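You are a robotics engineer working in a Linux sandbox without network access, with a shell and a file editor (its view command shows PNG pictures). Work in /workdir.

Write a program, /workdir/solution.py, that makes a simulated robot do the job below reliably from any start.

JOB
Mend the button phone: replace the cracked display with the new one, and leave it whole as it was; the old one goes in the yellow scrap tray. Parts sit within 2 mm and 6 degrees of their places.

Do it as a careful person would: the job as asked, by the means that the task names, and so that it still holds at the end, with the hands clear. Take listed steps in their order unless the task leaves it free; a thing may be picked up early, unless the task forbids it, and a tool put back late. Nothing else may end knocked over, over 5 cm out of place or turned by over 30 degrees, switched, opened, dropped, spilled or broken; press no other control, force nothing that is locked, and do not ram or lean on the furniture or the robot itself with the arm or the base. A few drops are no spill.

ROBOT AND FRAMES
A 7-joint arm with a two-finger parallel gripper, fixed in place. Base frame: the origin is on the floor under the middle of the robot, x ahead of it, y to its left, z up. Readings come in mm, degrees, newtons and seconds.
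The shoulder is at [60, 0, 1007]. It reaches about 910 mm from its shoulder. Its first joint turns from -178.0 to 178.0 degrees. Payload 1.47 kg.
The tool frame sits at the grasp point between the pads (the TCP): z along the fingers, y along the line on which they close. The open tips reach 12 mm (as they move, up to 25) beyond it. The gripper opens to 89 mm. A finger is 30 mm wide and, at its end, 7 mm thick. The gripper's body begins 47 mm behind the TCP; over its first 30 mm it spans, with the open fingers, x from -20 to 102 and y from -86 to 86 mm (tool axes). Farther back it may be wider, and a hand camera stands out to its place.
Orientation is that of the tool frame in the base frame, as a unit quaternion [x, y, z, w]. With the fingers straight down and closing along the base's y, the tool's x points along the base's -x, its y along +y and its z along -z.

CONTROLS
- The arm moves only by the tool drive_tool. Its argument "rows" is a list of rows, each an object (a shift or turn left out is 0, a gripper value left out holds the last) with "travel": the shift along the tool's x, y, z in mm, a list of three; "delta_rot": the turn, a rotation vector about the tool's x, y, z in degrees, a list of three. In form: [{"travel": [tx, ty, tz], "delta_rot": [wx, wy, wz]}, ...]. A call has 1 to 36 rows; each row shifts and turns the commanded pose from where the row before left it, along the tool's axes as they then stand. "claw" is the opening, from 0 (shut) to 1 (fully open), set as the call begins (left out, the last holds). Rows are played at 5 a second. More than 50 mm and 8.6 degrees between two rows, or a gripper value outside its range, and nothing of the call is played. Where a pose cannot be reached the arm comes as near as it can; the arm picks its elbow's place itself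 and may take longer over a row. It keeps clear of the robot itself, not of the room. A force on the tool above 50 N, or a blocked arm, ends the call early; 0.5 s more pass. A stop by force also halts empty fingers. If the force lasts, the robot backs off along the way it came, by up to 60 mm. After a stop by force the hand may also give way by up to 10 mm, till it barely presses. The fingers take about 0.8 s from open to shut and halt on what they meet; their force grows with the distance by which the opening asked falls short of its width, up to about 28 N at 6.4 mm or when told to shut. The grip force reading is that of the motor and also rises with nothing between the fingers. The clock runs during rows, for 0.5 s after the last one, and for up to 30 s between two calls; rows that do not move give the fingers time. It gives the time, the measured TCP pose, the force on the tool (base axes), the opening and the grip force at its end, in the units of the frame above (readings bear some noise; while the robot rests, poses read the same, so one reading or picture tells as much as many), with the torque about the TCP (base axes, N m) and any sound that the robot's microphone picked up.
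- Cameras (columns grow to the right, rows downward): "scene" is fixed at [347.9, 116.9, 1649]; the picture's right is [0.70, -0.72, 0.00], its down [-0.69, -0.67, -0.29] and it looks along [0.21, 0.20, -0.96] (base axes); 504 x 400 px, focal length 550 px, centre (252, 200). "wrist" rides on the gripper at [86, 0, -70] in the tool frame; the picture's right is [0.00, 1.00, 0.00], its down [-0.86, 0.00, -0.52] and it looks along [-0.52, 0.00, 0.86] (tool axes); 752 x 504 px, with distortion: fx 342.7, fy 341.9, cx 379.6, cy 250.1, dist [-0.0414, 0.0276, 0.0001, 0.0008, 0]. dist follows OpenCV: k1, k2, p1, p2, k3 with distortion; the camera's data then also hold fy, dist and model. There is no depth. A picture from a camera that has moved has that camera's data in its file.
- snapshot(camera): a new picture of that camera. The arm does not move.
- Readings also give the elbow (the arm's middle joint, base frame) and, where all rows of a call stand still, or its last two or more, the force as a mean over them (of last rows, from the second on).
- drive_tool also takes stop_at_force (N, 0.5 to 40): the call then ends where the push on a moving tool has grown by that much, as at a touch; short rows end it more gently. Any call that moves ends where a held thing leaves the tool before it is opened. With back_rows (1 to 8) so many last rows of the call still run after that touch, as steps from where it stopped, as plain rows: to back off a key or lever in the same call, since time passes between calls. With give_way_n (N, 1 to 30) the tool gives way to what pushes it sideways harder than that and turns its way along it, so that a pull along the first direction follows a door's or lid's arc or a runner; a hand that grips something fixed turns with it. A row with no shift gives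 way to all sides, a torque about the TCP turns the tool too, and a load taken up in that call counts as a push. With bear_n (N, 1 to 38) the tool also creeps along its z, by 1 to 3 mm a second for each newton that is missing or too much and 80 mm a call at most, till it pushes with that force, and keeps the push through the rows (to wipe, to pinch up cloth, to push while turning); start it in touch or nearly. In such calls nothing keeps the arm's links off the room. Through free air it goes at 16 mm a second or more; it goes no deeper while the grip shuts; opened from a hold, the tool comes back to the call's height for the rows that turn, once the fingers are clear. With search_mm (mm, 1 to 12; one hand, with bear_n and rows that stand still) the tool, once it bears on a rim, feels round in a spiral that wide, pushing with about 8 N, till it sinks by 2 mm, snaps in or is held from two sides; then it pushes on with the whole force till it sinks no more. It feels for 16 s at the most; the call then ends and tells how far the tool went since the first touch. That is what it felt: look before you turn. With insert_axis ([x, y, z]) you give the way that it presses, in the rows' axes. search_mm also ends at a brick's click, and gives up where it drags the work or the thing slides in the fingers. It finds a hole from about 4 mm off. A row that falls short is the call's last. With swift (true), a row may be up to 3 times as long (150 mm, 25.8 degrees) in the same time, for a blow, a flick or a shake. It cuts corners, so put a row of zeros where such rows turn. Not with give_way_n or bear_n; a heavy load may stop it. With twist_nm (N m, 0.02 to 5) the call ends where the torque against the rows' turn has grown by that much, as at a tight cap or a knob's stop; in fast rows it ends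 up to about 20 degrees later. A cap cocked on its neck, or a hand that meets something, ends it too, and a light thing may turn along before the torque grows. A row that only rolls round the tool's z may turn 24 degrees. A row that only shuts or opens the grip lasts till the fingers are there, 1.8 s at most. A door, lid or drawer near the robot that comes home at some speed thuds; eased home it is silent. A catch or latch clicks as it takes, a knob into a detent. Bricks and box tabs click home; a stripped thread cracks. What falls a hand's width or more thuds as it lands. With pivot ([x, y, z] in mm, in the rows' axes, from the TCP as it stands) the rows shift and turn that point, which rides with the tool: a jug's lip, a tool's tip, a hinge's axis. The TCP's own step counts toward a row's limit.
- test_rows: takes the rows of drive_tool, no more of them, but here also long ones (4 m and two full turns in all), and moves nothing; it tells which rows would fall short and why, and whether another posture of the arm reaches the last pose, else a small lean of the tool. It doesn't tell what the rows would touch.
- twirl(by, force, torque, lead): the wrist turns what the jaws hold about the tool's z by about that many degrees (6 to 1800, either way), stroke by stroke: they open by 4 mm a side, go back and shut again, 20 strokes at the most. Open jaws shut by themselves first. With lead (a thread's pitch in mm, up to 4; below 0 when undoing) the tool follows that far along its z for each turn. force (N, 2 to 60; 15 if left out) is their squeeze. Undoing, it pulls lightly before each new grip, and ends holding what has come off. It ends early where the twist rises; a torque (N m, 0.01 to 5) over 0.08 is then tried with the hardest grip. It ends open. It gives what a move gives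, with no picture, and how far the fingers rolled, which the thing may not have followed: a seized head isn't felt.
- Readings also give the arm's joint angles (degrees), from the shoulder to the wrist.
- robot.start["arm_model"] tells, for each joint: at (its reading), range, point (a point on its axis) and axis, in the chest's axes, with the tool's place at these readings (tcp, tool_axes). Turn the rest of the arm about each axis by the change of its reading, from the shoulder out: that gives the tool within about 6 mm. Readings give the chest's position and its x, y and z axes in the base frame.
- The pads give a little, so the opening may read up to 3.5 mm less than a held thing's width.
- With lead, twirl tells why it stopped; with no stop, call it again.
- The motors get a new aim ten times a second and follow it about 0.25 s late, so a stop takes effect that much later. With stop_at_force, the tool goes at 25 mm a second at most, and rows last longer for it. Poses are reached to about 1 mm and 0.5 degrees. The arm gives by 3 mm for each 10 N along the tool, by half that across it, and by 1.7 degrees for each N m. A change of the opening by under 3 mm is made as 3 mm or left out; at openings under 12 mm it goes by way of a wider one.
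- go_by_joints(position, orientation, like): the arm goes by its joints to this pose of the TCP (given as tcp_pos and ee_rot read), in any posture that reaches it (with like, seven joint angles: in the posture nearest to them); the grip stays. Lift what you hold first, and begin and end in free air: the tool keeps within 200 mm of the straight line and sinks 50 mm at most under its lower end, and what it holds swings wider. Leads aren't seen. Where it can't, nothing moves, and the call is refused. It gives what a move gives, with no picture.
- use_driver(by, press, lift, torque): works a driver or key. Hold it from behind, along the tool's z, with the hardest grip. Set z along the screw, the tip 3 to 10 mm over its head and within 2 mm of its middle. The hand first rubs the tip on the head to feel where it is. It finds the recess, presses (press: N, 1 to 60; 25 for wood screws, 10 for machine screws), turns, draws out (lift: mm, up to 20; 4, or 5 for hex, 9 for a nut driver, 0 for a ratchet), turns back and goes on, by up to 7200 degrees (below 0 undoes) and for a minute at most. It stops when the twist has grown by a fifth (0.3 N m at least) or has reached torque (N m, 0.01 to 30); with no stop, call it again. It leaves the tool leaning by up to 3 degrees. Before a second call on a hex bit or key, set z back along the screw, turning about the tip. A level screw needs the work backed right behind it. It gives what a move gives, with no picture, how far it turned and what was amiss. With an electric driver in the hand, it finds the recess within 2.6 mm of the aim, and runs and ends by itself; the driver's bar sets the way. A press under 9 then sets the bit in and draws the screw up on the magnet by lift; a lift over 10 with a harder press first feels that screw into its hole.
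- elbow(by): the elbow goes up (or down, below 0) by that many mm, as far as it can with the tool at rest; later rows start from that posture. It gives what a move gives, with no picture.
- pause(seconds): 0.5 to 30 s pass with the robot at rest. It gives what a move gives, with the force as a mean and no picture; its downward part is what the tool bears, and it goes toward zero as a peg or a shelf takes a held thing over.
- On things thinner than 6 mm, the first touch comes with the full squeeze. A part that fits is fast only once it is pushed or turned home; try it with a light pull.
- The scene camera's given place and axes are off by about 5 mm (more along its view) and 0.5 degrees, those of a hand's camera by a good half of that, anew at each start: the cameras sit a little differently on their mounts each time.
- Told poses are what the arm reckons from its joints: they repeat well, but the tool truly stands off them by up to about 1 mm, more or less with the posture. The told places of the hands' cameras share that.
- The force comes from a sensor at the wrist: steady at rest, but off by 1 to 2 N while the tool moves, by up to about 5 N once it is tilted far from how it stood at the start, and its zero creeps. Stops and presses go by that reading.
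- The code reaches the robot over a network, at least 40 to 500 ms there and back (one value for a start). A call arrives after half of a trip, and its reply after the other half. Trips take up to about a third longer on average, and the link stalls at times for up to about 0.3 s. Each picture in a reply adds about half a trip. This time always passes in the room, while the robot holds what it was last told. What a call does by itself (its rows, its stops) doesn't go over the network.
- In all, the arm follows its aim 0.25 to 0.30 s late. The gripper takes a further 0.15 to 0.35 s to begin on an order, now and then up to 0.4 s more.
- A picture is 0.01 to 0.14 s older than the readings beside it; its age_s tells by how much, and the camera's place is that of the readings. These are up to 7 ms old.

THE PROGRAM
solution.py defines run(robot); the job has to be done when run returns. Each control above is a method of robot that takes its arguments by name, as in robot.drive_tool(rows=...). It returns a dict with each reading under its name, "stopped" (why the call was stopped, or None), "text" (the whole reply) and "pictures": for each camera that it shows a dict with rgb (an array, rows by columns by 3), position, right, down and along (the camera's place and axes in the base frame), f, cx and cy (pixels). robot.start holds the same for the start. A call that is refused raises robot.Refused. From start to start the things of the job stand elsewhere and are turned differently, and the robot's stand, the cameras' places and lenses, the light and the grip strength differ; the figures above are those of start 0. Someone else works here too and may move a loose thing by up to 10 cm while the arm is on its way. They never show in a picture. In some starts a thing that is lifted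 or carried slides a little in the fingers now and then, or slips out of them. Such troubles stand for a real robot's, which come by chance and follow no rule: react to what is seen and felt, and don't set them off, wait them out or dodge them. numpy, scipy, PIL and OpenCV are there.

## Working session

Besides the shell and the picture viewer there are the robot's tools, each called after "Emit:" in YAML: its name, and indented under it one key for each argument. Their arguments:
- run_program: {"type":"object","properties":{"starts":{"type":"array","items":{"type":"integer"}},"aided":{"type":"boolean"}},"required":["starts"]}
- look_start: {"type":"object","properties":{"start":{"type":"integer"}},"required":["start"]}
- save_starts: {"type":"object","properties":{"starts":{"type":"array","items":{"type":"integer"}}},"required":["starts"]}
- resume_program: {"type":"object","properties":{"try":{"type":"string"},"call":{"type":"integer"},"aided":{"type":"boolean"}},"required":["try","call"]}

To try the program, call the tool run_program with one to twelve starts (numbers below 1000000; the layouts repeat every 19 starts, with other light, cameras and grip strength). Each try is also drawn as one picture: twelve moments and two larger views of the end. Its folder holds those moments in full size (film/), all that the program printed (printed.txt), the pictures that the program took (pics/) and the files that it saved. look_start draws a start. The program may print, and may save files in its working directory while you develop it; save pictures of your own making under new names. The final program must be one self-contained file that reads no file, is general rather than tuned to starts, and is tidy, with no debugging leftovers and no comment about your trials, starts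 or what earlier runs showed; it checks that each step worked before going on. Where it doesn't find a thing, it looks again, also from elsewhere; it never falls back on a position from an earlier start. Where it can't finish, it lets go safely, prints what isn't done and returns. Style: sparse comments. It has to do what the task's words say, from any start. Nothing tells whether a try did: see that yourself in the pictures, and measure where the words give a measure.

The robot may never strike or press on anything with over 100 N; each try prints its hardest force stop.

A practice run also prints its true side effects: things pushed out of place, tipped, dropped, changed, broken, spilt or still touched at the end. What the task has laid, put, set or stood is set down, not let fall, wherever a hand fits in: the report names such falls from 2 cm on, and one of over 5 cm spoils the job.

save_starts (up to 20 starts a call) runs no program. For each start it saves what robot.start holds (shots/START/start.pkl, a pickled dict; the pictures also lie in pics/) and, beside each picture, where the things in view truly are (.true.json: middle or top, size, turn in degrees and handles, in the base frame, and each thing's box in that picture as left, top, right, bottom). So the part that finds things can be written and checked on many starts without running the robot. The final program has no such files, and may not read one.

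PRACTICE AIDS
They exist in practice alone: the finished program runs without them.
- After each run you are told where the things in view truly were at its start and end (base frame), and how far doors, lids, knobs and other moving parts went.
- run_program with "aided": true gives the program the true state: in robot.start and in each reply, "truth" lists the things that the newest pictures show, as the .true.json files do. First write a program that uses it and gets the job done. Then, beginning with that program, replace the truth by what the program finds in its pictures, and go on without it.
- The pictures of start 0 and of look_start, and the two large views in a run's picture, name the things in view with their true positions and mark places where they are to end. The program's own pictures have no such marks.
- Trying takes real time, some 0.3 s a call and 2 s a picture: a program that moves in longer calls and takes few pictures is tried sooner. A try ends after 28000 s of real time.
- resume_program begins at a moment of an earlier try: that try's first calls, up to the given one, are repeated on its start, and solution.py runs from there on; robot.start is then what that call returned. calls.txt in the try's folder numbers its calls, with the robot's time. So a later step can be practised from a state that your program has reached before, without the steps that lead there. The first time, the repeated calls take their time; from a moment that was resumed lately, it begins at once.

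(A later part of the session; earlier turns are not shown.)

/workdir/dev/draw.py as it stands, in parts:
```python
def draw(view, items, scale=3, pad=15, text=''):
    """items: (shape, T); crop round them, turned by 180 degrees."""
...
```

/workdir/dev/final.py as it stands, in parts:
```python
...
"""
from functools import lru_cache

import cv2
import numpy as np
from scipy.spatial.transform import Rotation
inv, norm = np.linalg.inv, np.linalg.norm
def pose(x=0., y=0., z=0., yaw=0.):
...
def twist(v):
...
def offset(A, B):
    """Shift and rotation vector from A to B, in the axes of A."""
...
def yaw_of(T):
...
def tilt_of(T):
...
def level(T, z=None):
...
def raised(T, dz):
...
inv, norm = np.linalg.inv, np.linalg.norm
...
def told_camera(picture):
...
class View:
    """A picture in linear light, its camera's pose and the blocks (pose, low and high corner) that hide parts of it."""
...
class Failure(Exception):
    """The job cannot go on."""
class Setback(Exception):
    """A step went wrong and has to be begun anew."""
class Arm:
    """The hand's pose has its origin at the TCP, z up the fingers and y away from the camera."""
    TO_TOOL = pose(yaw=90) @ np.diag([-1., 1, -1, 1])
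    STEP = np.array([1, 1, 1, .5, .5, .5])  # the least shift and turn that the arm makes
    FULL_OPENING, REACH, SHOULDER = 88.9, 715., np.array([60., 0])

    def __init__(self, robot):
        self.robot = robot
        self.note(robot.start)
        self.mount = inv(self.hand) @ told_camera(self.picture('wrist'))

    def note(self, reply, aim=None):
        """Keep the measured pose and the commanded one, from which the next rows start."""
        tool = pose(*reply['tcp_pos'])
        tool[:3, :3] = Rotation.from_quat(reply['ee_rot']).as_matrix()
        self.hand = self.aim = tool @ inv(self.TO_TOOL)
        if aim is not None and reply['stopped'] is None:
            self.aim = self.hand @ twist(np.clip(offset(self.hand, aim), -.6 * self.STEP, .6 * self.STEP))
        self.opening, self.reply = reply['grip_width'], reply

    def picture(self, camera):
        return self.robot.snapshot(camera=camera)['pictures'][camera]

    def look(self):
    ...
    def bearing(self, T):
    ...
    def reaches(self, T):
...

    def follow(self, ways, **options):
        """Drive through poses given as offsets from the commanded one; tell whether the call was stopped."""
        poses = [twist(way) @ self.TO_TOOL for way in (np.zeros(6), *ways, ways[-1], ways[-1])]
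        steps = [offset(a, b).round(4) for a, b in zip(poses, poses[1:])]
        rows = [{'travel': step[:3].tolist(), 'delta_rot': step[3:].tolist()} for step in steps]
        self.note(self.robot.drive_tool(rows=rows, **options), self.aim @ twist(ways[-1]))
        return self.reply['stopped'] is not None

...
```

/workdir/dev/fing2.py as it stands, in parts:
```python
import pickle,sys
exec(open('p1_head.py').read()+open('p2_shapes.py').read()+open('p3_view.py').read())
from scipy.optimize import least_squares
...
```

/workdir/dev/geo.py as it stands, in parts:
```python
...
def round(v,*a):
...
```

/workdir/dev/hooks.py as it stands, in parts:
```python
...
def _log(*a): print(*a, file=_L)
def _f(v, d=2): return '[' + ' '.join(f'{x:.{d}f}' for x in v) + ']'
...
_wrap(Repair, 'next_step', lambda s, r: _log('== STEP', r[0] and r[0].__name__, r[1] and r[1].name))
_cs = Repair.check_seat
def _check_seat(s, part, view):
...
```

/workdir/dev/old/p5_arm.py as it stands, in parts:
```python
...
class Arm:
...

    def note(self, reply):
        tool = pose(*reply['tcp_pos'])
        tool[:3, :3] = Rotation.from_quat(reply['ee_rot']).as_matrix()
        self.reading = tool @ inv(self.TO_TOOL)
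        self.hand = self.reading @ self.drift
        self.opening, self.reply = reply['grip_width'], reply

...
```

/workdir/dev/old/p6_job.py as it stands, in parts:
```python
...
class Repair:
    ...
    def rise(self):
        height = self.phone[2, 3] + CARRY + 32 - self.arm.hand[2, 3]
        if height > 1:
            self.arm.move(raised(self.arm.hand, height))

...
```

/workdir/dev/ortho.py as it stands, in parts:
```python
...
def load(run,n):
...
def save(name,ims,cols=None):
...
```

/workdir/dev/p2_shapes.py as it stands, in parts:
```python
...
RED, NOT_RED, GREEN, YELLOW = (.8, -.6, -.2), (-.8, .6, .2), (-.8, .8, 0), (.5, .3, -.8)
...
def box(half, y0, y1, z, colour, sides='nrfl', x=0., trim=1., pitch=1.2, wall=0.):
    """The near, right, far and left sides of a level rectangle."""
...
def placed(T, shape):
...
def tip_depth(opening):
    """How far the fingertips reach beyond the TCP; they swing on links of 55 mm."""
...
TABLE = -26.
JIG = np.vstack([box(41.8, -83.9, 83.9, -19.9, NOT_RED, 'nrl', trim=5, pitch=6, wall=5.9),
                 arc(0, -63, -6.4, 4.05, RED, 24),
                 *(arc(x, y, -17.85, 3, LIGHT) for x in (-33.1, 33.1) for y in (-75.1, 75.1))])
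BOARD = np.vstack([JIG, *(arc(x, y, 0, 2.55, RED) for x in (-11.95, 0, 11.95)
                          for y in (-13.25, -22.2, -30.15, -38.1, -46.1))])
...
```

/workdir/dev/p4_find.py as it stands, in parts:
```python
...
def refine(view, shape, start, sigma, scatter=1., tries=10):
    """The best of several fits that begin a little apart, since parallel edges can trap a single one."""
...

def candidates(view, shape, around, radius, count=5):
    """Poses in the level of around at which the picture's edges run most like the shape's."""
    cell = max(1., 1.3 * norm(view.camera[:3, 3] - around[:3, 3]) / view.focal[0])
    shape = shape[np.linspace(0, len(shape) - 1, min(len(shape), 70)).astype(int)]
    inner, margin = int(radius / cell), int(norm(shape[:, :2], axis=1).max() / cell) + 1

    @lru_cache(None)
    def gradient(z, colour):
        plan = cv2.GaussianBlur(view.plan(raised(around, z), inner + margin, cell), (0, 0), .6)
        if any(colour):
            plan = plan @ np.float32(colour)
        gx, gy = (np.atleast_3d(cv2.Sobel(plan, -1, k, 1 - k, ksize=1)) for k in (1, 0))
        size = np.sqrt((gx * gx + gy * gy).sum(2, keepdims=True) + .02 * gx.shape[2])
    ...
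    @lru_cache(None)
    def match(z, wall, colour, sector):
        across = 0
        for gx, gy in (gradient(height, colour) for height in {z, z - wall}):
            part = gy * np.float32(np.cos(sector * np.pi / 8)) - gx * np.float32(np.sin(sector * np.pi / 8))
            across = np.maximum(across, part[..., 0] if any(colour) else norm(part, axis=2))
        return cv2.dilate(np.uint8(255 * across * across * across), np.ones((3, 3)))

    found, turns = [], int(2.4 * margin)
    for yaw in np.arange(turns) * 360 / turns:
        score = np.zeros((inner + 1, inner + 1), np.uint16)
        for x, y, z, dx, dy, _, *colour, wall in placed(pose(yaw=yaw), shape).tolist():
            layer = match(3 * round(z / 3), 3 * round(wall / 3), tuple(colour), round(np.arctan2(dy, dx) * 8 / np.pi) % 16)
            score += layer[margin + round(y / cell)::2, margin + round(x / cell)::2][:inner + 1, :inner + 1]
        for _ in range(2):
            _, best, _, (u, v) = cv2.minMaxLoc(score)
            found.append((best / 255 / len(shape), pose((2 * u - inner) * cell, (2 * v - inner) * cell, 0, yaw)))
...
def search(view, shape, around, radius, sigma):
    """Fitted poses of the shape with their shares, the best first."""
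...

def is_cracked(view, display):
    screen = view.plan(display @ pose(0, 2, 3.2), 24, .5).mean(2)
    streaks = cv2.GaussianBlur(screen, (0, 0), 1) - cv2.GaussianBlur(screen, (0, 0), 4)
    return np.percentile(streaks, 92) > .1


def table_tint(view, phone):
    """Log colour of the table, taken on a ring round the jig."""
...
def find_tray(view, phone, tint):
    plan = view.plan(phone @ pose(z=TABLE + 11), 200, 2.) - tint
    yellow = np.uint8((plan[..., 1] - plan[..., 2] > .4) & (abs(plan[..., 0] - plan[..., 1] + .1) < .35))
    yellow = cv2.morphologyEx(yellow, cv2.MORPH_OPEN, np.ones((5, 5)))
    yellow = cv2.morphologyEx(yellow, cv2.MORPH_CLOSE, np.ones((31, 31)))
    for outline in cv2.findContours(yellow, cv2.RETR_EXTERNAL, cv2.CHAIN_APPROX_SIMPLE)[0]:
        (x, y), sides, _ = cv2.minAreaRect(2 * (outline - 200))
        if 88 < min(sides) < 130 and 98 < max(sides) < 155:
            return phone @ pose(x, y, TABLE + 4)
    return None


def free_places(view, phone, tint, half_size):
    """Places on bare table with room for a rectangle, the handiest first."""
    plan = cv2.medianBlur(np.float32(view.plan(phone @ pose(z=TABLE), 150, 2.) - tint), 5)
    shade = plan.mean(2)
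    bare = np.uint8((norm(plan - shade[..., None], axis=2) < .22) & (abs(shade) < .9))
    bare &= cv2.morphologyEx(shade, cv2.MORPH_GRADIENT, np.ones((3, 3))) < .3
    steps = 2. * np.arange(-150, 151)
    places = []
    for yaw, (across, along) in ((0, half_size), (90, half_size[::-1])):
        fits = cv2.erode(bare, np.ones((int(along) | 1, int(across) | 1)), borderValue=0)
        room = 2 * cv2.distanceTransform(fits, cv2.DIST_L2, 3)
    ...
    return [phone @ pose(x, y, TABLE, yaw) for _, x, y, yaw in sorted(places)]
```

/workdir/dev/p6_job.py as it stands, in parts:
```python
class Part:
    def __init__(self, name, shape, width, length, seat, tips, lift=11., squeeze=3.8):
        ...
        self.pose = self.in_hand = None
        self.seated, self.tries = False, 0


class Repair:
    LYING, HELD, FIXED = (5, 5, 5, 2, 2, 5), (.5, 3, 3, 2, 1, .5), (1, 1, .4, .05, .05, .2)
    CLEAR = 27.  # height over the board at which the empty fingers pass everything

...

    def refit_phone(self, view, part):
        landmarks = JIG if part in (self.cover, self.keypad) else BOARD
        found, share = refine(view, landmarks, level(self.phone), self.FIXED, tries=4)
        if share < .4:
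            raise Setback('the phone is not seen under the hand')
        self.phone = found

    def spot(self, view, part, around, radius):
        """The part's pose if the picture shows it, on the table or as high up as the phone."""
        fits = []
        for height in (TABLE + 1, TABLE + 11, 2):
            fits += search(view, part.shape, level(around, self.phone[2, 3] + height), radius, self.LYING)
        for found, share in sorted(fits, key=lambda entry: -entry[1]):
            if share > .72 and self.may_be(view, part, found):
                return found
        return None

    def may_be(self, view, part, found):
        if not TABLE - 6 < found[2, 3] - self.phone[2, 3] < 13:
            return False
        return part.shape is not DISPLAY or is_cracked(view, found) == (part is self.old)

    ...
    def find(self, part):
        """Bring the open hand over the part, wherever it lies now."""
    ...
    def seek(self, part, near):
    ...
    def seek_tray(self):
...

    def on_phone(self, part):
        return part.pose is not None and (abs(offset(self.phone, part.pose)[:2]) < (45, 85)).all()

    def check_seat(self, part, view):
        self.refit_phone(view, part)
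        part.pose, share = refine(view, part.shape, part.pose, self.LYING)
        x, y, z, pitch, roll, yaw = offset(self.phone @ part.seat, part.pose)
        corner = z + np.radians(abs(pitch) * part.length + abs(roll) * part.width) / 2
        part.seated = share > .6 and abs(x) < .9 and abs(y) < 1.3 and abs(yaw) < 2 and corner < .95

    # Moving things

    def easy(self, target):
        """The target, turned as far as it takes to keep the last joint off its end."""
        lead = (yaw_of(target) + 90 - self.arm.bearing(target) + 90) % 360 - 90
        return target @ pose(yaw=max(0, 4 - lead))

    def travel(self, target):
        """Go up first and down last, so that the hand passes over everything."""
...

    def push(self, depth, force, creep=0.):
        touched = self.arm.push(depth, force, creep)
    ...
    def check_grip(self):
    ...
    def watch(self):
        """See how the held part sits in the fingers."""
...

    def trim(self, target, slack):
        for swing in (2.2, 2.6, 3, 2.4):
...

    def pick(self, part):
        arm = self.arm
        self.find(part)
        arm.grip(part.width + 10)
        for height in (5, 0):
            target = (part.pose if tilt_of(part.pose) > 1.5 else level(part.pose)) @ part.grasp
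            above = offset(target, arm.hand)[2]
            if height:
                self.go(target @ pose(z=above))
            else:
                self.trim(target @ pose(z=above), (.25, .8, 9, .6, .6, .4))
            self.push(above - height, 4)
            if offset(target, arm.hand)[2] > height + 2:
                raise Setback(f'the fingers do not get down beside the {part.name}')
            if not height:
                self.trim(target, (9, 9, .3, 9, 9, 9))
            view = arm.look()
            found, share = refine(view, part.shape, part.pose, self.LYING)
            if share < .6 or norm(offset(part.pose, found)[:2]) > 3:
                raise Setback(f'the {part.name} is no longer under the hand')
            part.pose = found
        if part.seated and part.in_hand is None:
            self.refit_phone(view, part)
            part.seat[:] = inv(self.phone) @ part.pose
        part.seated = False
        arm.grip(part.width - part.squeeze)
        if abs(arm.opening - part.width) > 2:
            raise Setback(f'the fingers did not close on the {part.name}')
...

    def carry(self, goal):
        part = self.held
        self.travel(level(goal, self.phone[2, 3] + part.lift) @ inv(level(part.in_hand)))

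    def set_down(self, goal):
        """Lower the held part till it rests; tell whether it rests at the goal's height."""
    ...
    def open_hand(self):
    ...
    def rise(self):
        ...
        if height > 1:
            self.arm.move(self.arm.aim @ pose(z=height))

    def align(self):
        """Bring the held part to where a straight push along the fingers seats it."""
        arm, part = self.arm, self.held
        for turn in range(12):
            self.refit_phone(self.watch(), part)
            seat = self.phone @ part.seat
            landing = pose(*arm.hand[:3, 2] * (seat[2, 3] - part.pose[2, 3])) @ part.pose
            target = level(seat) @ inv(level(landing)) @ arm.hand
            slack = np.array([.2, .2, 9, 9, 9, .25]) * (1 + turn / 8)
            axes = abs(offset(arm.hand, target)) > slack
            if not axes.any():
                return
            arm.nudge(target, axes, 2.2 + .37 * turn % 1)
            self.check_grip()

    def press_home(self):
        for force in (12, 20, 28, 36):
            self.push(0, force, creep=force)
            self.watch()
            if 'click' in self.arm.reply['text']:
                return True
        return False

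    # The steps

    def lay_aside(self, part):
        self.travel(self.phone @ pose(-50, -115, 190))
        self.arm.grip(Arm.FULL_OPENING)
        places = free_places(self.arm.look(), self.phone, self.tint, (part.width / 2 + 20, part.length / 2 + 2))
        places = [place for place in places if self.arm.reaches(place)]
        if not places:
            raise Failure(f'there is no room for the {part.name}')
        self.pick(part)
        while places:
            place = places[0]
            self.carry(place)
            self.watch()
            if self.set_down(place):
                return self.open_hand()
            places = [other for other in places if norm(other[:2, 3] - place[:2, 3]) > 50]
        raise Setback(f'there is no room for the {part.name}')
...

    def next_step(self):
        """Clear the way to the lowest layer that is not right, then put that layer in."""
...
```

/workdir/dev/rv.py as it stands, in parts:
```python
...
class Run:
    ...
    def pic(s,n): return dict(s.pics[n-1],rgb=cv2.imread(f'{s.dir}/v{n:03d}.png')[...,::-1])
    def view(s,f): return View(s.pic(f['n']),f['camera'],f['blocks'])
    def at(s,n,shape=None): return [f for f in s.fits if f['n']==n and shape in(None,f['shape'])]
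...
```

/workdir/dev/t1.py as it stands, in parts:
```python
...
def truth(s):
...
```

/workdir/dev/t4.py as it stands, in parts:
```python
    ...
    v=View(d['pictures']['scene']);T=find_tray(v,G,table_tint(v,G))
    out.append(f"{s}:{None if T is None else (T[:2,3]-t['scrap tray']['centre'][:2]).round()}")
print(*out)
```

```bash
cd /workdir/dev && sed -i "s/t\['scrap tray'\]\['centre'\]\[:2\]/t.get('scrap tray',{'centre':[0,0]})['centre'][:2]/" t4.py && cat >> t4.py <<'E'
ims=[]
for run,n in (('010_start0',37),('015_start1',32),('015_start1',38)):
    r=Run(run);f=[f for f in r.fits if 'confirm' in f['who']][-1];ph=level(f['T']);tint=table_tint(r.view(f),ph)
    plan=View(r.pic(n)).plan(ph@pose(-160,0,TABLE+11),60,2.)-tint
    for c in (plan[...,1]-plan[...,2],plan[...,0]-plan[...,1]):
        ims.append(cv2.resize(cv2.applyColorMap(np.uint8(np.clip(c*85+85,0,255))[::-1],cv2.COLORMAP_JET),None,fx=2,fy=2,interpolation=0));print(c[45,60].round(2),end=' ')
save('a',ims,6)
E
python3 t4.py
```

```text
27 [-160.    3.]
32 [-161.    6.]
34 [-158.    3.]
38 [-167.    9.]
32 [-160.    4.]
37 None
0:[-0. -6.] 1:[-0.  0.] 2:[ 4. -6.] 3:[  3. -10.] 4:[-3. 12.] 5:[387. 492.] 6:[1. 6.] 7:[-4. -3.] 8:[-8.  5.] 9:[ 6. -3.] 10:None 11:None 12:[449. 495.] 13:[10.  4.] 14:[1. 7.] 15:[2. 4.] 16:[-3. 13.] 17:[-9. -2.] 18:[13.  0.] 19:[-6. -7.] 20:[-0.  6.] 21:[-2.  2.] 22:[1. 5.] 23:[-1. -6.] 24:[376. 502.] 25:[10.  2.] 26:[-4.  7.] 27:[-6. 14.] 28:[7. 6.] 29:[-2. -4.] 30:None 31:[454. 505.] 32:[16.  9.] 33:[5. 4.] 34:[ 6. -2.] 35:[-13.  26.] 36:[-0. 11.] 37:[-9. -3.] 38:[-3.  2.]
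1.59 0.11 1.23 0.1 0.92 0.07 
```

View /workdir/pics/a.png

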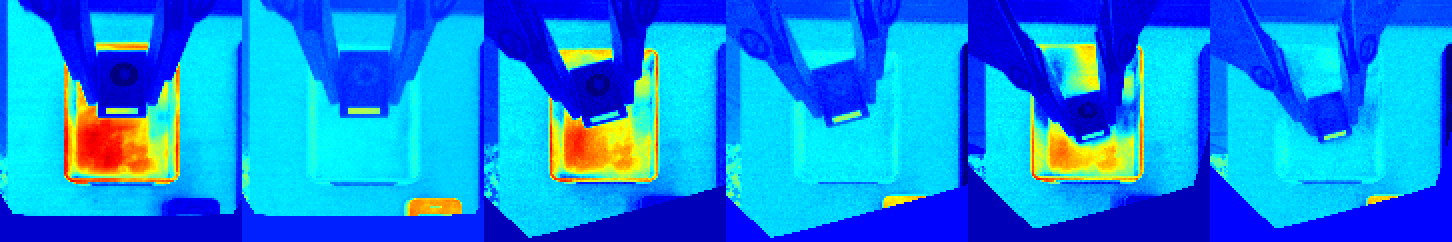

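```bash
cd /workdir/dev && python3 - <<'E'
s=open('p2_shapes.py').read()
s=s.rstrip('\n')+"\nTRAY = box(50, -60, 60, 21.5, YELLOW, trim=8, pitch=3, wall=3)\n\n\n"
open('p2_shapes.py','w').write(s)
s=open('p4_find.py').read()
a=s.index("    yellow = cv2.morphologyEx(yellow, cv2.MORPH_CLOSE");b=s.index("def free_places")
s=s[:a]+'''    for outline in cv2.findContours(yellow, cv2.RETR_EXTERNAL, cv2.CHAIN_APPROX_SIMPLE)[0]:
        (x, y), sides, _ = cv2.minAreaRect(2 * (outline - 200))
        if min(sides) > 45 and max(sides) < 160:
            found, share = search(view, TRAY, level(phone) @ pose(x, y, TABLE), 36, (9, 9, 2, .2, .2, 5))[0]
            if share > .5:
                return found
    return None


'''+s[b:]
open('p4_find.py','w').write(s)
E
cat > t4.py <<'E'
from rv import *
import t1
ims=[];_s=t1.search;last=[]
def s2(v,*a):
    r=_s(v,*a);last[:]=[v,*r[0]];return r
t1.search=s2
for run,ns in (('015_start1',(27,32,34,38)),('010_start0',(32,37))):
    r=Run(run);f=[f for f in r.fits if 'confirm' in f['who']][-1];ph=level(f['T']);tint=table_tint(r.view(f),ph)
    for n in ns:
        g=r.at(n);v=r.view(g[0]) if g else View(r.pic(n),told_camera(r.pic(n))@inv(told_camera(r.pic(f['n'])))@f['camera'])
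        T=find_tray(v,ph,tint);print(n,offset(ph,last[1]).round(1),round(last[2],2));ims.append(draw(v,[(TRAY,last[1])],1.3,6,f'{last[2]:.2f}'))
out=[]
for s in range(39):
    d=pickle.load(open(f'/workdir/shots/{s}/start.pkl','rb'));t=truth(s);c=t['front cover']['centre'];G=pose(c[0],c[1],766,-45);last[:]=[0,0,0]
    v=View(d['pictures']['scene']);T=find_tray(v,G,table_tint(v,G));out.append(f"{s}:{last[2]:.2f}")
print(*out);save('a',ims,3)
E
python3 t4.py
```

```text
27 [-1.601e+02  1.000e-01 -2.760e+01  2.000e-01  2.000e-01 -1.800e+02] 0.86
32 [-1.605e+02 -4.000e-01 -2.720e+01 -1.000e-01 -6.000e-01  1.800e+02] 0.88
34 [-1.615e+02  1.300e+00 -2.860e+01 -2.000e-01  1.000e-01 -1.799e+02] 0.67
38 [-1.607e+02 -4.000e-01 -2.720e+01  4.000e-01 -1.000e-01 -0.000e+00] 0.87
32 [-1.598e+02  2.000e-01 -2.770e+01  1.000e-01  0.000e+00 -0.000e+00] 0.9
37 [-159.9    0.2  -27.3   -0.    -0.4  180. ] 0.85
0:0.76 1:0.72 2:0.74 3:0.86 4:0.70 5:0.82 6:0.79 7:0.82 8:0.58 9:0.76 10:0.49 11:0.47 12:0.87 13:0.71 14:0.83 15:0.73 16:0.70 17:0.81 18:0.79 19:0.75 20:0.74 21:0.78 22:0.80 23:0.72 24:0.78 25:0.77 26:0.70 27:0.79 28:0.88 29:0.88 30:0.83 31:0.68 32:0.92 33:0.69 34:0.70 35:0.91 36:0.70 37:0.63 38:0.85
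```

View /workdir/pics/a.png

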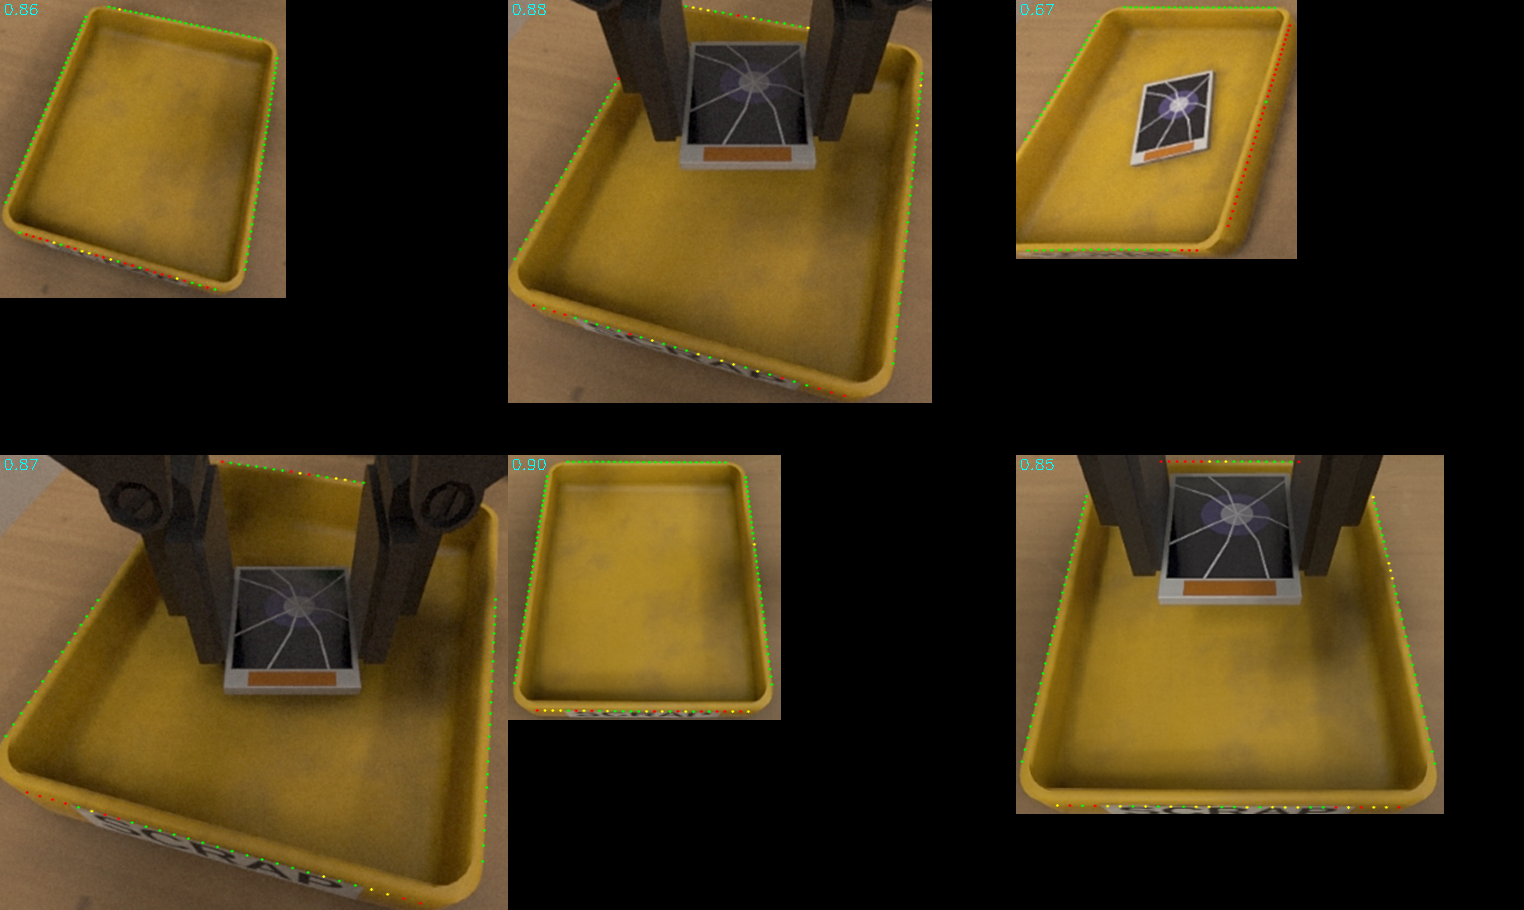

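```bash
cd /workdir/dev && sed -i 's/TRAY = box(50, -60, 60, 21.5/TRAY = box(50, -60, 60, 20.2/' p2_shapes.py && python3 - <<'E'
def sub(s,a,b,new):
    i=s.index(a);j=s.index(b,i);return s[:i]+new+s[j:]
s=open('p4_find.py').read()
s=s.replace('''def candidates(view, shape, around, radius, count=5):
    """Poses in the level of around at which the picture's edges run most like the shape's."""''','''def candidates(view, shape, around, radius, tilts):
    """Poses at the height of around at which the picture's edges run most like the shape's."""''')
s=sub(s,"    found, turns = [], int","def is_cracked",'''    found = []
    for yaw, tilt in product(np.linspace(0, 360, int(2.4 * margin), endpoint=False), tilts):
        turn = pose(yaw=yaw) @ twist([0, 0, 0, *tilt, 0])
        score = np.zeros((inner + 1, inner + 1), np.uint16)
        for x, y, z, dx, dy, _, *colour, wall in placed(turn, shape).tolist():
            layer = match(3 * round(z / 3), 3 * round(wall / 3), tuple(colour), round(atan2(dy, dx) * 8 / np.pi) % 16)
            score += layer[margin + round(y / cell)::2, margin + round(x / cell)::2][:inner + 1, :inner + 1]
        for _ in range(2):
            _, best, _, (u, v) = cv2.minMaxLoc(score)
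            found.append((best, pose((2 * u - inner) * cell, (2 * v - inner) * cell) @ turn))
            cv2.circle(score, (u, v), margin // 3, 0, -1)
    kept = []
    for _, T in sorted(found, key=lambda entry: -entry[0]):
        if len(kept) < 5 and all(norm(offset(T, other)) > 15 for other in kept):
            kept.append(T)
    return [around @ T for T in kept]


def search(view, shape, around, radius, sigma, tilts=((0, 0),)):
    """Fitted poses of the shape with their shares, the best first."""
    fits = [refine(view, shape, T, sigma, tries=4) for T in candidates(view, shape, around, radius, tilts)]
    return sorted(fits, key=lambda entry: -entry[1])


''')
s=s.replace("int(norm(shape[:, :2], axis=1).max() / cell) + 1","int(norm(shape[:, :3], axis=1).max() / cell) + 1")
open('p4_find.py','w').write(s)
s=open('p1_head.py').read()
s=s.replace("from functools import lru_cache\n","from functools import lru_cache\nfrom itertools import product\nfrom math import atan2\n")
open('p1_head.py','w').write(s)

s=open('p5_arm.py').read()
s=s.replace("    STEP = np.array([1, 1, 1, .5, .5, .5])  # the least shift and turn that the arm makes\n","    SWAYS = {'y': (0, -2.8, 0, 1.4, 0, 0), 'z': (0, 0, 2.8, 1.4, 0, 0)}\n")
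s=sub(s,"    def note(","    def picture",'''    def note(self, reply):
        tool = pose(*reply['tcp_pos'])
        tool[:3, :3] = Rotation.from_quat(reply['ee_rot']).as_matrix()
        self.hand, self.opening, self.reply = tool @ inv(self.TO_TOOL), reply['grip_width'], reply

''')
s=s[:s.index("    def follow(")]+'''    def follow(self, ways, sway=None, **options):
        """Drive through poses given as offsets from the present one; tell whether the call was stopped.

        The arm rounds slow motion to whole millimetres. A quick sway along one axis makes it exact along the others.
        """
        end = ways[-1]
        ways = [np.zeros(6), *ways, *([end + self.SWAYS[sway], end] if sway else []), end, end]
        poses = [twist(way) @ self.TO_TOOL for way in ways]
        steps = [offset(a, b).round(4) for a, b in zip(poses, poses[1:])]
        rows = [{'travel': step[:3].tolist(), 'delta_rot': step[3:].tolist()} for step in steps]
        self.note(self.robot.drive_tool(rows=rows, **options))
        return self.reply['stopped'] is not None

    def move(self, target, pace=22., **options):
        way = offset(self.hand, target)
        length, angle = norm(way[:3]), norm(way[3:])
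        count = int(min(max(.8 * np.sqrt(length), length / pace, angle / 5.7 + 1.5), 32))
        u = np.arange(1, count + 1) / count
        return self.follow(np.outer(u * u * (3 - 2 * u), way), **options)

    def push(self, depth, force, creep=0.):
        """Go along the fingers by depth and then slowly by creep; tell whether a force ended it."""
        steps = np.r_[np.linspace(0, depth, min(int(abs(depth) / 2.5) + 2, 16))[1:],
                      np.linspace(depth, depth + creep, min(int(creep / .6) + 1, 20))[1:]]
        return self.follow(np.outer(steps, [0, 0, -1, 0, 0, 0]), stop_at_force=force)

    def grip(self, opening):
        self.follow([np.zeros(6)], claw=float(np.clip(opening / self.FULL_OPENING, 0, 1)))

    def detour(self, target):
        """Poses that turn the hand the long way round, where its last joint would meet its end on the short one."""
        joint = self.reply['joint angles'][6] - yaw_of(inv(self.hand) @ target)
        joint += self.bearing(target) - self.bearing(self.hand)
        return [level(self.hand) @ pose(yaw=np.sign(joint) * turn) for turn in (120, 240) if abs(joint) > 183]


'''
open('p5_arm.py','w').write(s)

s=open('p6_job.py').read()
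s=s.replace("    LYING, HELD, FIXED = (5, 5, 5, 2, 2, 5), (.5, 3, 3, 2, 1, .5), (1, 1, .4, .05, .05, .2)\n",
"    LYING, HELD, FIXED = (5, 5, 5, 4, 4, 5), (.5, 3, 3, 2, 1.5, .5), (1, 1, .4, .05, .05, .2)\n    LEANS = [(size * np.cos(a), size * np.sin(a)) for size in (15, 32) for a in np.arange(8) * np.pi / 4]\n")
s=sub(s,"    def refit_phone","    def may_be",'''    def refit_phone(self, view, part):
        view.blocks.append((part.pose, (-part.width / 2, 5 - part.length / 2, 0), (part.width / 2, part.length / 2, 3)))
        landmarks = JIG if part in (self.cover, self.keypad) else BOARD
        found, share = refine(view, landmarks, level(self.phone), self.FIXED, tries=4)
        view.blocks.pop()
        if share < .35:
            raise Setback('the phone is not seen under the hand')
        self.phone = found

    def spot(self, view, part, around, radius):
        """The part's pose if the picture shows it lying or leaning, on the table or as high up as the phone."""
        for tilts in ([(0, 0)], self.LEANS):
            fits = []
            for height in np.arange(TABLE, 10, 10):
                fits += search(view, part.shape, level(around, self.phone[2, 3] + height), radius, self.LYING, tilts)
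            for found, share in sorted(fits, key=lambda entry: -entry[1]):
                if share > .72 and self.may_be(view, part, found):
                    return found
        return None

''')
s=sub(s,"    def on_phone","    # Moving things",'''    def on_phone(self, part):
        x, y, z = offset(self.phone, part.pose)[:3]
        return z > TABLE + 6 and max(abs(x) - 25, abs(y) - 57) < part.length / 2

    def sits(self, part, view, gap=0.):
        """Whether the part lies square in its seat, with no corner higher than gap."""
        part.pose, share = refine(view, part.shape, part.pose, self.LYING)
        self.refit_phone(view, part)
        x, y, z, pitch, roll, yaw = offset(self.phone @ part.seat, part.pose)
        corner = z + np.radians(abs(pitch) * part.length + abs(roll) * part.width) / 2
        return share > .6 and abs(x) < .9 and abs(y) < 1.3 and abs(yaw) < 2 and corner < gap + .95

    def in_tray(self, tray):
        x, y, z = offset(tray, self.old.pose)[:3]
        return abs(x) < 35 and abs(y) < 45 and z < 8

''')
s=sub(s,"    def travel","    def push",'''    def travel(self, target, sway=None):
        """Go up first and down last, so that the hand passes over everything."""
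        arm = self.arm
        rise = target[2, 3] - arm.hand[2, 3]
        if rise > 1.5:
            self.go(raised(arm.hand, rise))
        for step in arm.detour(target):
            self.go(step, stop_at_force=5)
        if rise < -3:
            self.go(raised(target, -rise))
        self.go(target, sway=sway)

    def go(self, target, **options):
        if self.held:
            options['stop_at_force'] = 5
        stopped = self.arm.move(target, **options)
        self.check_grip()
        if stopped:
            raise Setback('the hand met something on its way')

''')
s=sub(s,"    def trim","    def carry",'''    def pick(self, part):
        """Take the part that the hand stands over and lift it to its carrying height."""
        arm = self.arm
        arm.grip(part.width + 10)
        for height in (6, 0):
            target = (part.pose if tilt_of(part.pose) > 1.5 else level(part.pose)) @ part.grasp @ pose(z=height)
            arm.move(target, pace=3.5 if height else 1.5, sway='y', stop_at_force=4)
            if offset(target, arm.hand)[2] > 2:
                raise Setback(f'the fingers do not get down beside the {part.name}')
            view = arm.look()
            found, share = refine(view, part.shape, part.pose, self.LYING)
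            if share < .6 or norm(offset(part.pose, found)[:2]) > 3:
                raise Setback(f'the {part.name} is no longer under the hand')
            part.pose = found
        if part.seated and part.in_hand is None:
            self.refit_phone(view, part)
            part.seat[:] = level(inv(self.phone) @ part.pose)
        part.seated = False
        arm.grip(part.width - part.squeeze)
        if abs(arm.opening - part.width) > 2:
            raise Setback(f'the fingers did not close on the {part.name}')
        self.held, part.in_hand = part, inv(arm.hand) @ part.pose
        if self.push(min(part.pose[2, 3] - self.phone[2, 3] - part.lift, -4), 32 if part is self.cover else 6):
            raise Setback(f'the {part.name} does not come up')
        self.watch()

''')
s=s.replace("part.lift) @ inv(level(part.in_hand)))","part.lift) @ inv(level(part.in_hand)), 'z')")
s=s.replace("self.arm.move(self.arm.aim @ pose(z=height))","self.arm.move(raised(self.arm.hand, height))")
s=sub(s,"    def align","    def next_step",'''    def align(self):
        """Bring the held part to where a straight push along the fingers seats it."""
        arm, part = self.arm, self.held
        for slack in np.linspace(.16, .4, 7):
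            self.refit_phone(self.watch(), part)
            seat = self.phone @ part.seat
            landing = pose(*arm.hand[:3, 2] * (seat[2, 3] - part.pose[2, 3])) @ part.pose
            target = level(seat) @ inv(level(landing)) @ arm.hand
            if abs(offset(arm.hand, target)).max() < slack:
                return
            self.go(target, sway='z')

    def press_home(self):
        """Push the cover down by its side rails till it snaps in."""
        self.go(self.phone @ self.cover.seat @ pose(z=18 + tip_depth(39)))
        self.arm.grip(39)
        for force in (26, 34):
            self.arm.push(2, force, creep=force * .75)
            if 'snap' in self.arm.reply['text']:
                break
        self.rise()

    # The steps

    def lay_aside(self, part):
        self.travel(self.phone @ pose(-50, -115, 190))
        self.arm.grip(Arm.FULL_OPENING)
        places = free_places(self.arm.look(), self.phone, self.tint, (part.width / 2 + 20, part.length / 2 + 2))
        places = [place for place in places if self.arm.reaches(place)]
        if not places:
            raise Failure(f'there is no room for the {part.name}')
        self.find(part)
        if not self.on_phone(part):
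            return
        self.pick(part)
        while places:
            place = places[0]
            self.carry(place)
            self.watch()
            if self.set_down(place):
                return self.open_hand()
            places = [other for other in places if norm(other[:2, 3] - place[:2, 3]) > 50]
        raise Setback(f'there is no room for the {part.name}')

    def scrap(self, part):
        tray = self.seek_tray()
        self.find(part)
        if not self.in_tray(tray):
            self.pick(part)
            for _ in range(4):
                self.carry(self.easy(pose(*tray[:3, 3], yaw_of(self.phone))))
                tray = find_tray(self.watch(), self.phone, self.tint)
                if tray is None:
                    self.carry(self.phone @ part.seat)
                    raise Setback('the scrap tray is no longer there')
                if norm(offset(tray, part.pose)[:2]) < 8:
                    break
            if not self.set_down(raised(tray, 4)):
                raise Setback('the display does not rest on the floor of the tray')
            self.open_hand()
            tray = find_tray(self.find(part), self.phone, self.tint)
        self.scrapped = tray is not None and self.in_tray(tray)

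    def put_in(self, part):
        if part.pose is None:
            part.pose = self.seek(part, self.phone @ pose(130))
        view = self.find(part)
        gap = 1.5 if part is self.cover else 0
        if not (self.on_phone(part) and self.sits(part, view, gap)):
            self.pick(part)
            self.carry(self.phone @ part.seat)
            self.align()
            self.set_down(self.phone @ part.seat)
            self.open_hand()
            if not self.sits(part, self.arm.look(), gap):
                self.misfit(part)
        if part is self.cover:
            self.press_home()
            if not self.sits(part, self.find(part)):
                self.misfit(part)
        part.seated = True

    def misfit(self, part):
        """After two misfits the layers under the part are in doubt as well."""
        part.misfits += 1
        if part.misfits % 2 == 0:
            index = self.layers.index(part)
            for layer in self.layers[max(index - part.misfits // 2, 0):index]:
                layer.seated = False
        raise Setback(f'the {part.name} did not go into its place')

''')
s=s.replace("self.seated, self.tries = False, 0","self.seated, self.misfits = False, 0")
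open('p6_job.py','w').write(s)
s=open('hooks.py').read()
s=sub(s,"_cs = Repair.check_seat","_rp = ","""_cs = Repair.sits
def _sits(s, part, *a):
    r = _cs(s, part, *a); _log('== SEAT', part.name, r, _f(offset(s.phone @ part.seat, part.pose))); return r
Repair.sits = _sits
""")
open('hooks.py','w').write(s)
E
./build.sh hooks.py; cat > lg.sh <<'E'
#!/bin/sh
# lg.sh run pattern : compact log lines
grep -E "${2:-==|!!}" /workdir/runs/$1/log.txt | sed -e 's/ J \[[^]]*\]//' -e 's/lay_aside\///; s/put_in\///; s/scrap\///' | cut -c1-${3:-150}
E
chmod +x lg.sh; python3 -m pyflakes final.py 2>&1 | head
```

```text
python3.13: No module named pyflakes
```

Emit:
run_program:
  starts: [2,10]
  aided: true

```text
start 2: the program ran to its end; ended at 476 s after 218 calls; force stops 0; side effects: none; picture: runs/016_start2/film.png
truly, at the start (base frame, mm): new display middle [609.0, 237.0, 753.0], turned -44.0 degrees; display bezel middle [547.0, 363.0, 769.0], turned -45.0 degrees; keypad middle [511.0, 327.0, 771.0], turned -45.0 degrees; front cover middle [529.0, 345.0, 768.0], turned -45.0 degrees; cracked display middle [544.0, 360.0, 768.0], turned -45.0 degrees; yellow scrap tray top [416.0, 458.0, 744.0], turned -45.0 degrees; scrap tray middle [416.0, 458.0, 751.0], turned -45.0 degrees
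truly, at the end (base frame, mm): new display middle [544.0, 360.0, 768.0], turned -45.0 degrees; display bezel middle [546.0, 363.0, 769.0], turned -45.0 degrees; keypad middle [511.0, 327.0, 771.0], turned -45.0 degrees; front cover middle [529.0, 345.0, 768.0], turned -45.0 degrees; cracked display middle [417.0, 459.0, 746.0], turned -34.0 degrees; yellow scrap tray top [416.0, 458.0, 744.0], turned -45.0 degrees; display rest middle [598.0, 171.0, 745.0], turned -44.0 degrees; scrap tray middle [416.0, 458.0, 751.0], turned -45.0 degrees; button phone leaflet middle [675.0, 483.0, 873.0], turned -44.0 degrees; round cell middle [772.0, 103.0, 776.0], turned -45.0 degrees; torch lens middle [702.0, 16.0, 746.0], turned -45.0 degrees; round cell middle [799.0, 130.0, 776.0], turned -45.0 degrees; round cell middle [798.0, 78.0, 776.0], turned -45.0 degrees; round cell middle [825.0, 104.0, 776.0], turned -45.0 degrees
Trying again: the fingers did not close on the new display.

start 10: the program ran to its end; ended at 470 s after 222 calls; force stops 0; side effects: none; picture: runs/016_start10/film.png
truly, at the start (base frame, mm): new display middle [747.0, 224.0, 753.0], turned -43.0 degrees; display bezel middle [653.0, 327.0, 769.0], turned -45.0 degrees; keypad middle [617.0, 292.0, 771.0], turned -45.0 degrees; front cover middle [635.0, 310.0, 768.0], turned -45.0 degrees; cracked display middle [650.0, 324.0, 768.0], turned -45.0 degrees; yellow scrap tray top [522.0, 423.0, 744.0], turned -45.0 degrees; scrap tray middle [522.0, 423.0, 751.0], turned -45.0 degrees; display rest middle [738.0, 158.0, 745.0], turned -43.0 degrees
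truly, at the end (base frame, mm): new display middle [650.0, 325.0, 768.0], turned -45.0 degrees; display bezel middle [652.0, 328.0, 768.0], turned -45.0 degrees; keypad middle [617.0, 291.0, 771.0], turned -45.0 degrees; front cover middle [635.0, 310.0, 768.0], turned -45.0 degrees; cracked display middle [523.0, 423.0, 746.0], turned -44.0 degrees; yellow scrap tray top [522.0, 423.0, 744.0], turned -45.0 degrees; scrap tray middle [522.0, 423.0, 751.0], turned -45.0 degrees; display rest middle [738.0, 158.0, 745.0], turned -43.0 degrees; button phone leaflet middle [785.0, 439.0, 873.0], turned -43.0 degrees; round cell middle [878.0, 68.0, 776.0], turned -45.0 degrees; torch lens middle [808.0, -19.0, 746.0], turned -45.0 degrees; round cell middle [905.0, 95.0, 776.0], turned -45.0 degrees; round cell middle [904.0, 42.0, 776.0], turned -45.0 degrees; round cell middle [931.0, 69.0, 776.0], turned -45.0 degrees
```

```bash
cd /workdir/dev; for r in 016_start2 016_start10; do ./lg.sh $r "SEAT|!!|MOUNT|confirm_phone:|MISFIT|heard|reach" 130; done; ./lg.sh 016_start2 "." 170 | grep -B22 -A14 "SETBACK"
```

```text
      MOUNT True [1.47 -90.31 70.84]
   v7 find_phone/confirm_phone:search PHONE 0.90 [528.73 345.71 765.98 0.16 -0.00 -44.99] hand [-3.59 31.29 -111.23 -0.07 0.15 0.0
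      MISFIT [0.01 -0.25 -0.15 -0.11 -0.12 -0.04]
30 58s pick [-0.3 0.5 44.9 0.1 -0.2 -0.1] F [0.1 0.2 -0.4] w 48.6 24.5 heard: pop
      MISFIT [0.05 0.10 -0.44 0.10 -0.09 -0.07]
      MISFIT [0.02 0.14 -0.17 0.07 0.06 -0.00]
      MISFIT [-0.18 0.60 -0.27 0.15 0.11 -0.07]
!! SETBACK ('the fingers did not close on the new display',)
      MISFIT [0.01 0.20 10.36 0.23 -0.10 -0.04]
      MISFIT [0.17 -0.28 10.58 0.43 -0.23 -0.01]
      MISFIT [0.03 0.05 10.40 0.37 -0.02 -0.01]
      MISFIT [0.33 0.29 0.12 0.28 0.03 -0.03]
== SEAT new display True [0.33 0.29 0.12 0.28 0.03 -0.03]
      MISFIT [-0.91 0.88 11.28 0.74 0.49 0.07]
      MISFIT [0.12 -0.09 10.78 0.85 0.62 0.09]
      MISFIT [-0.37 -0.25 0.04 -0.39 0.07 0.00]
== SEAT bezel True [-0.37 -0.25 0.04 -0.39 0.07 0.00]
      MISFIT [-0.47 0.04 11.16 -0.17 0.20 0.23]
      MISFIT [0.70 -0.22 11.15 -0.01 -0.02 -0.18]
      MISFIT [-0.45 -0.01 10.77 0.11 -0.19 -0.27]
      MISFIT [0.68 -0.12 11.28 0.02 0.00 0.15]
      MISFIT [-0.70 -0.12 10.98 -0.04 0.01 0.19]
      MISFIT [0.20 -0.41 11.18 -0.07 0.05 -0.20]
      MISFIT [0.36 0.16 11.13 -0.27 -0.09 -0.05]
      MISFIT [0.23 0.50 -0.11 0.14 0.04 0.20]
== SEAT keypad True [0.23 0.50 -0.11 0.14 0.04 0.20]
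      MISFIT [0.00 0.10 22.38 -0.23 0.12 0.15]
      MISFIT [0.09 0.18 1.30 0.04 -0.00 0.12]
== SEAT front cover True [0.09 0.18 1.30 0.04 -0.00 0.12]
211 463s press_home [0.5 0.0 32.6 -0.1 0.5 -0.2] F [-1.5 -1.0 3.9] w 38.4 0.4 heard: snap TOUCH
      MISFIT [0.02 0.18 0.03 0.29 0.03 0.02]
== SEAT front cover True [0.02 0.18 0.03 0.29 0.03 0.02]
      MOUNT True [-2.56 -86.51 69.09]
   v7 find_phone/confirm_phone:search PHONE 0.94 [635.96 310.10 766.30 0.07 -0.20 -45.18] hand [2.12 28.50 -114.83 -0.09 0.19 -0.2
      MISFIT [-0.01 -0.20 -0.06 0.02 0.07 -0.05]
30 58s pick [0.2 -0.1 43.6 0.1 -0.1 -0.1] F [0.1 -0.4 -0.2] w 48.7 24.0 heard: pop
      MISFIT [-0.03 0.09 -0.28 0.17 0.06 -0.03]
      MISFIT [0.00 0.13 -0.04 -0.04 0.28 0.04]
      MISFIT [0.07 1.05 -0.19 0.32 -0.05 -0.02]
108 243s find/travel [135.0 10.0 111.3 -0.1 -0.2 0.8] F [-0.2 0.1 -0.2] w 88.3 0.0 out of reach, approached as far as the arm can:
      MISFIT [0.02 -0.39 10.56 0.37 2.47 0.32]
      MISFIT [0.34 -0.29 10.67 0.18 2.48 -0.20]
      MISFIT [-0.08 0.59 10.85 0.19 2.64 0.25]
      MISFIT [-0.09 -0.47 11.12 0.37 2.47 -0.31]
      MISFIT [-0.06 -0.28 10.61 0.15 2.41 0.16]
      MISFIT [0.05 -0.18 -0.07 -0.01 -0.19 0.23]
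== SEAT new display True [0.05 -0.18 -0.07 -0.01 -0.19 0.23]
      MISFIT [0.44 0.52 10.79 0.60 -0.43 -0.11]
      MISFIT [-0.52 -0.32 11.06 0.55 -0.64 -0.18]
      MISFIT [-0.16 0.07 10.79 0.60 -0.16 0.42]
      MISFIT [0.03 0.22 10.57 0.82 -0.18 -0.16]
      MISFIT [-0.38 -0.22 0.03 -0.25 0.14 -0.49]
== SEAT bezel True [-0.38 -0.22 0.03 -0.25 0.14 -0.49]
      MISFIT [-0.35 0.07 11.62 0.42 -0.15 -0.24]
      MISFIT [0.06 -0.52 11.14 0.19 0.32 0.25]
      MISFIT [-0.17 0.66 11.04 0.30 0.25 -0.29]
      MISFIT [0.25 -0.64 10.96 0.02 0.26 0.28]
      MISFIT [0.03 0.52 10.92 0.17 0.21 -0.23]
      MISFIT [0.21 -0.61 10.70 0.15 0.21 0.22]
      MISFIT [-0.50 0.52 11.03 0.15 0.23 -0.20]
      MISFIT [0.24 -0.23 -0.03 0.00 -0.24 -0.16]
== SEAT keypad True [0.24 -0.23 -0.03 0.00 -0.24 -0.16]
      MISFIT [0.57 0.21 23.34 0.56 -0.29 0.16]
      MISFIT [-0.38 0.08 23.58 0.55 -0.34 -0.29]
      MISFIT [-0.23 0.16 23.55 0.61 -0.24 0.13]
      MISFIT [0.49 -0.61 23.27 0.52 -0.40 0.17]
      MISFIT [-0.66 0.15 23.81 0.58 -0.39 -0.37]
      MISFIT [-0.35 -0.09 23.67 0.71 -0.29 0.19]
      MISFIT [-0.24 0.06 1.20 0.17 0.00 0.04]
== SEAT front cover True [-0.24 0.06 1.20 0.17 0.00 0.04]
215 456s press_home [1.6 0.2 31.9 -0.1 0.2 -0.1] F [-8.3 -5.4 21.2] w 40.8 4.1 heard: snap
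      MISFIT [-0.06 0.08 -0.13 0.04 0.17 0.04]
== SEAT front cover True [-0.06 0.08 -0.13 0.04 0.17 0.04]
      streaks 0.527
   v33 scrap:search TRAY 0.86 [-160.00 -0.30 -25.60 -0.02 -0.29 179.83] hand [0.24 -0.78 -77.46 -0.23 -0.77 168.83] [0.86 0.86 0.48 0.48 0.41]
== STEP put_in new display
104 235s seek/lookouts [-160.3 0.8 51.9 -0.3 0.1 11.0] F [0.4 -0.1 -0.2] w 88.9 0.0
105 238s seek/lookouts/travel [-160.3 0.8 110.3 -0.3 0.1 11.0] F [0.5 0.0 0.1] w 88.9 0.0
106 242s seek/lookouts/travel [129.7 0.8 110.0 0.1 -0.1 0.3] F [0.3 0.2 0.0] w 88.9 0.1
   v34 seek/spot:search DISPLAY 0.99 [132.80 -19.99 -15.49 -0.24 -0.02 0.84] hand [2.84 -21.00 -125.45 -0.33 0.04 0.51] [0.99 0.72 0.55 0.50 0.48]
   v34 seek/spot:search DISPLAY 0.99 [132.80 -20.00 -15.45 -0.27 -0.00 0.84] hand [2.85 -21.02 -125.41 -0.36 0.05 0.51] [0.99 0.72 0.64 0.62 0.46]
   v34 seek/spot:search DISPLAY 0.99 [132.80 -20.02 -15.40 -0.31 0.01 0.85] hand [2.84 -21.03 -125.37 -0.40 0.06 0.51] [0.99 0.71 0.64 0.62 0.47]
   v34 seek/spot:search DISPLAY 0.99 [132.80 -20.03 -15.36 -0.34 0.01 0.84] hand [2.84 -21.05 -125.32 -0.43 0.06 0.51] [0.99 0.71 0.57 0.50 0.50]
      streaks 0.035
108 247s find/travel [132.8 -19.8 110.8 0.1 -0.1 0.3] F [0.6 0.0 0.0] w 88.9 0.1
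109 249s find/travel [132.9 -19.9 51.4 -0.0 -0.0 1.0] F [0.5 -0.1 0.3] w 88.9 0.0
110 251s find [132.8 -19.8 51.5 -0.0 -0.0 1.0] F [0.4 -0.1 0.3] w 55.9 0.0
   v35 find DISPLAY 1.00 [132.88 -19.97 -15.16 -0.07 0.23 0.88] hand [0.08 -0.17 -66.66 -0.05 0.24 -0.07] 
      streaks 0.028
112 254s pick [132.8 -19.8 51.5 -0.0 -0.0 1.0] F [0.5 -0.2 0.3] w 44.1 0.1
113 258s pick [133.4 -20.3 15.4 -0.1 0.1 0.8] F [0.4 0.2 0.0] w 44.1 0.1
   v36 pick DISPLAY 0.97 [132.98 -20.17 -15.49 0.11 0.25 0.85] hand [-0.37 0.17 -30.89 0.19 0.11 0.00] 
115 261s pick [132.2 -20.2 10.1 -0.1 -0.3 1.0] F [0.3 0.0 -0.1] w 44.1 0.1
   v37 pick DISPLAY 0.98 [132.77 -19.97 -15.40 0.21 0.14 0.90] hand [0.40 0.31 -25.50 0.36 0.47 -0.05] 
117 264s pick [132.1 -19.7 11.6 -0.0 -0.4 1.0] F [-0.3 0.4 2.7] w 30.0 0.0
!! SETBACK ('the fingers did not close on the new display',)
118 265s let_go/open_hand [132.2 -20.1 10.3 -0.0 -0.4 1.0] F [0.4 -0.2 0.2] w 39.9 0.2
119 268s rise [132.2 -19.8 50.5 -0.0 -0.4 1.0] F [0.4 0.1 -0.2] w 39.9 0.1
== STEP put_in new display
120 269s find/travel [132.4 -20.2 52.5 -0.0 -0.4 1.0] F [0.2 0.0 -0.2] w 39.9 0.1
121 271s find/travel [133.1 -19.2 52.1 0.0 0.1 1.0] F [0.3 0.1 -0.2] w 39.9 0.1
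122 272s find [133.2 -19.2 52.1 0.0 0.1 1.0] F [0.3 0.0 -0.1] w 55.9 0.1
      truth new display [136.2 -19.9 -12.9 0.1] 0
   v38 find DISPLAY 1.00 [135.82 -19.46 -15.32 0.07 0.07 0.00] hand [2.73 -0.31 -67.41 0.04 -0.02 -0.95] 
      streaks 0.028
124 275s find/travel [135.5 -19.6 51.9 0.1 0.1 -0.0] F [0.3 0.2 -0.1] w 55.9 0.0
125 276s find [135.5 -19.5 52.0 0.1 0.1 -0.0] F [0.2 0.1 0.2] w 55.9 0.0
   v39 find DISPLAY 1.00 [135.99 -19.28 -15.17 -0.01 0.09 0.10] hand [0.58 0.07 -67.17 -0.15 0.03 0.12] 
      streaks 0.029
127 279s pick [135.5 -19.5 51.9 0.1 0.1 -0.0] F [0.2 0.2 0.0] w 44.1 0.1
```

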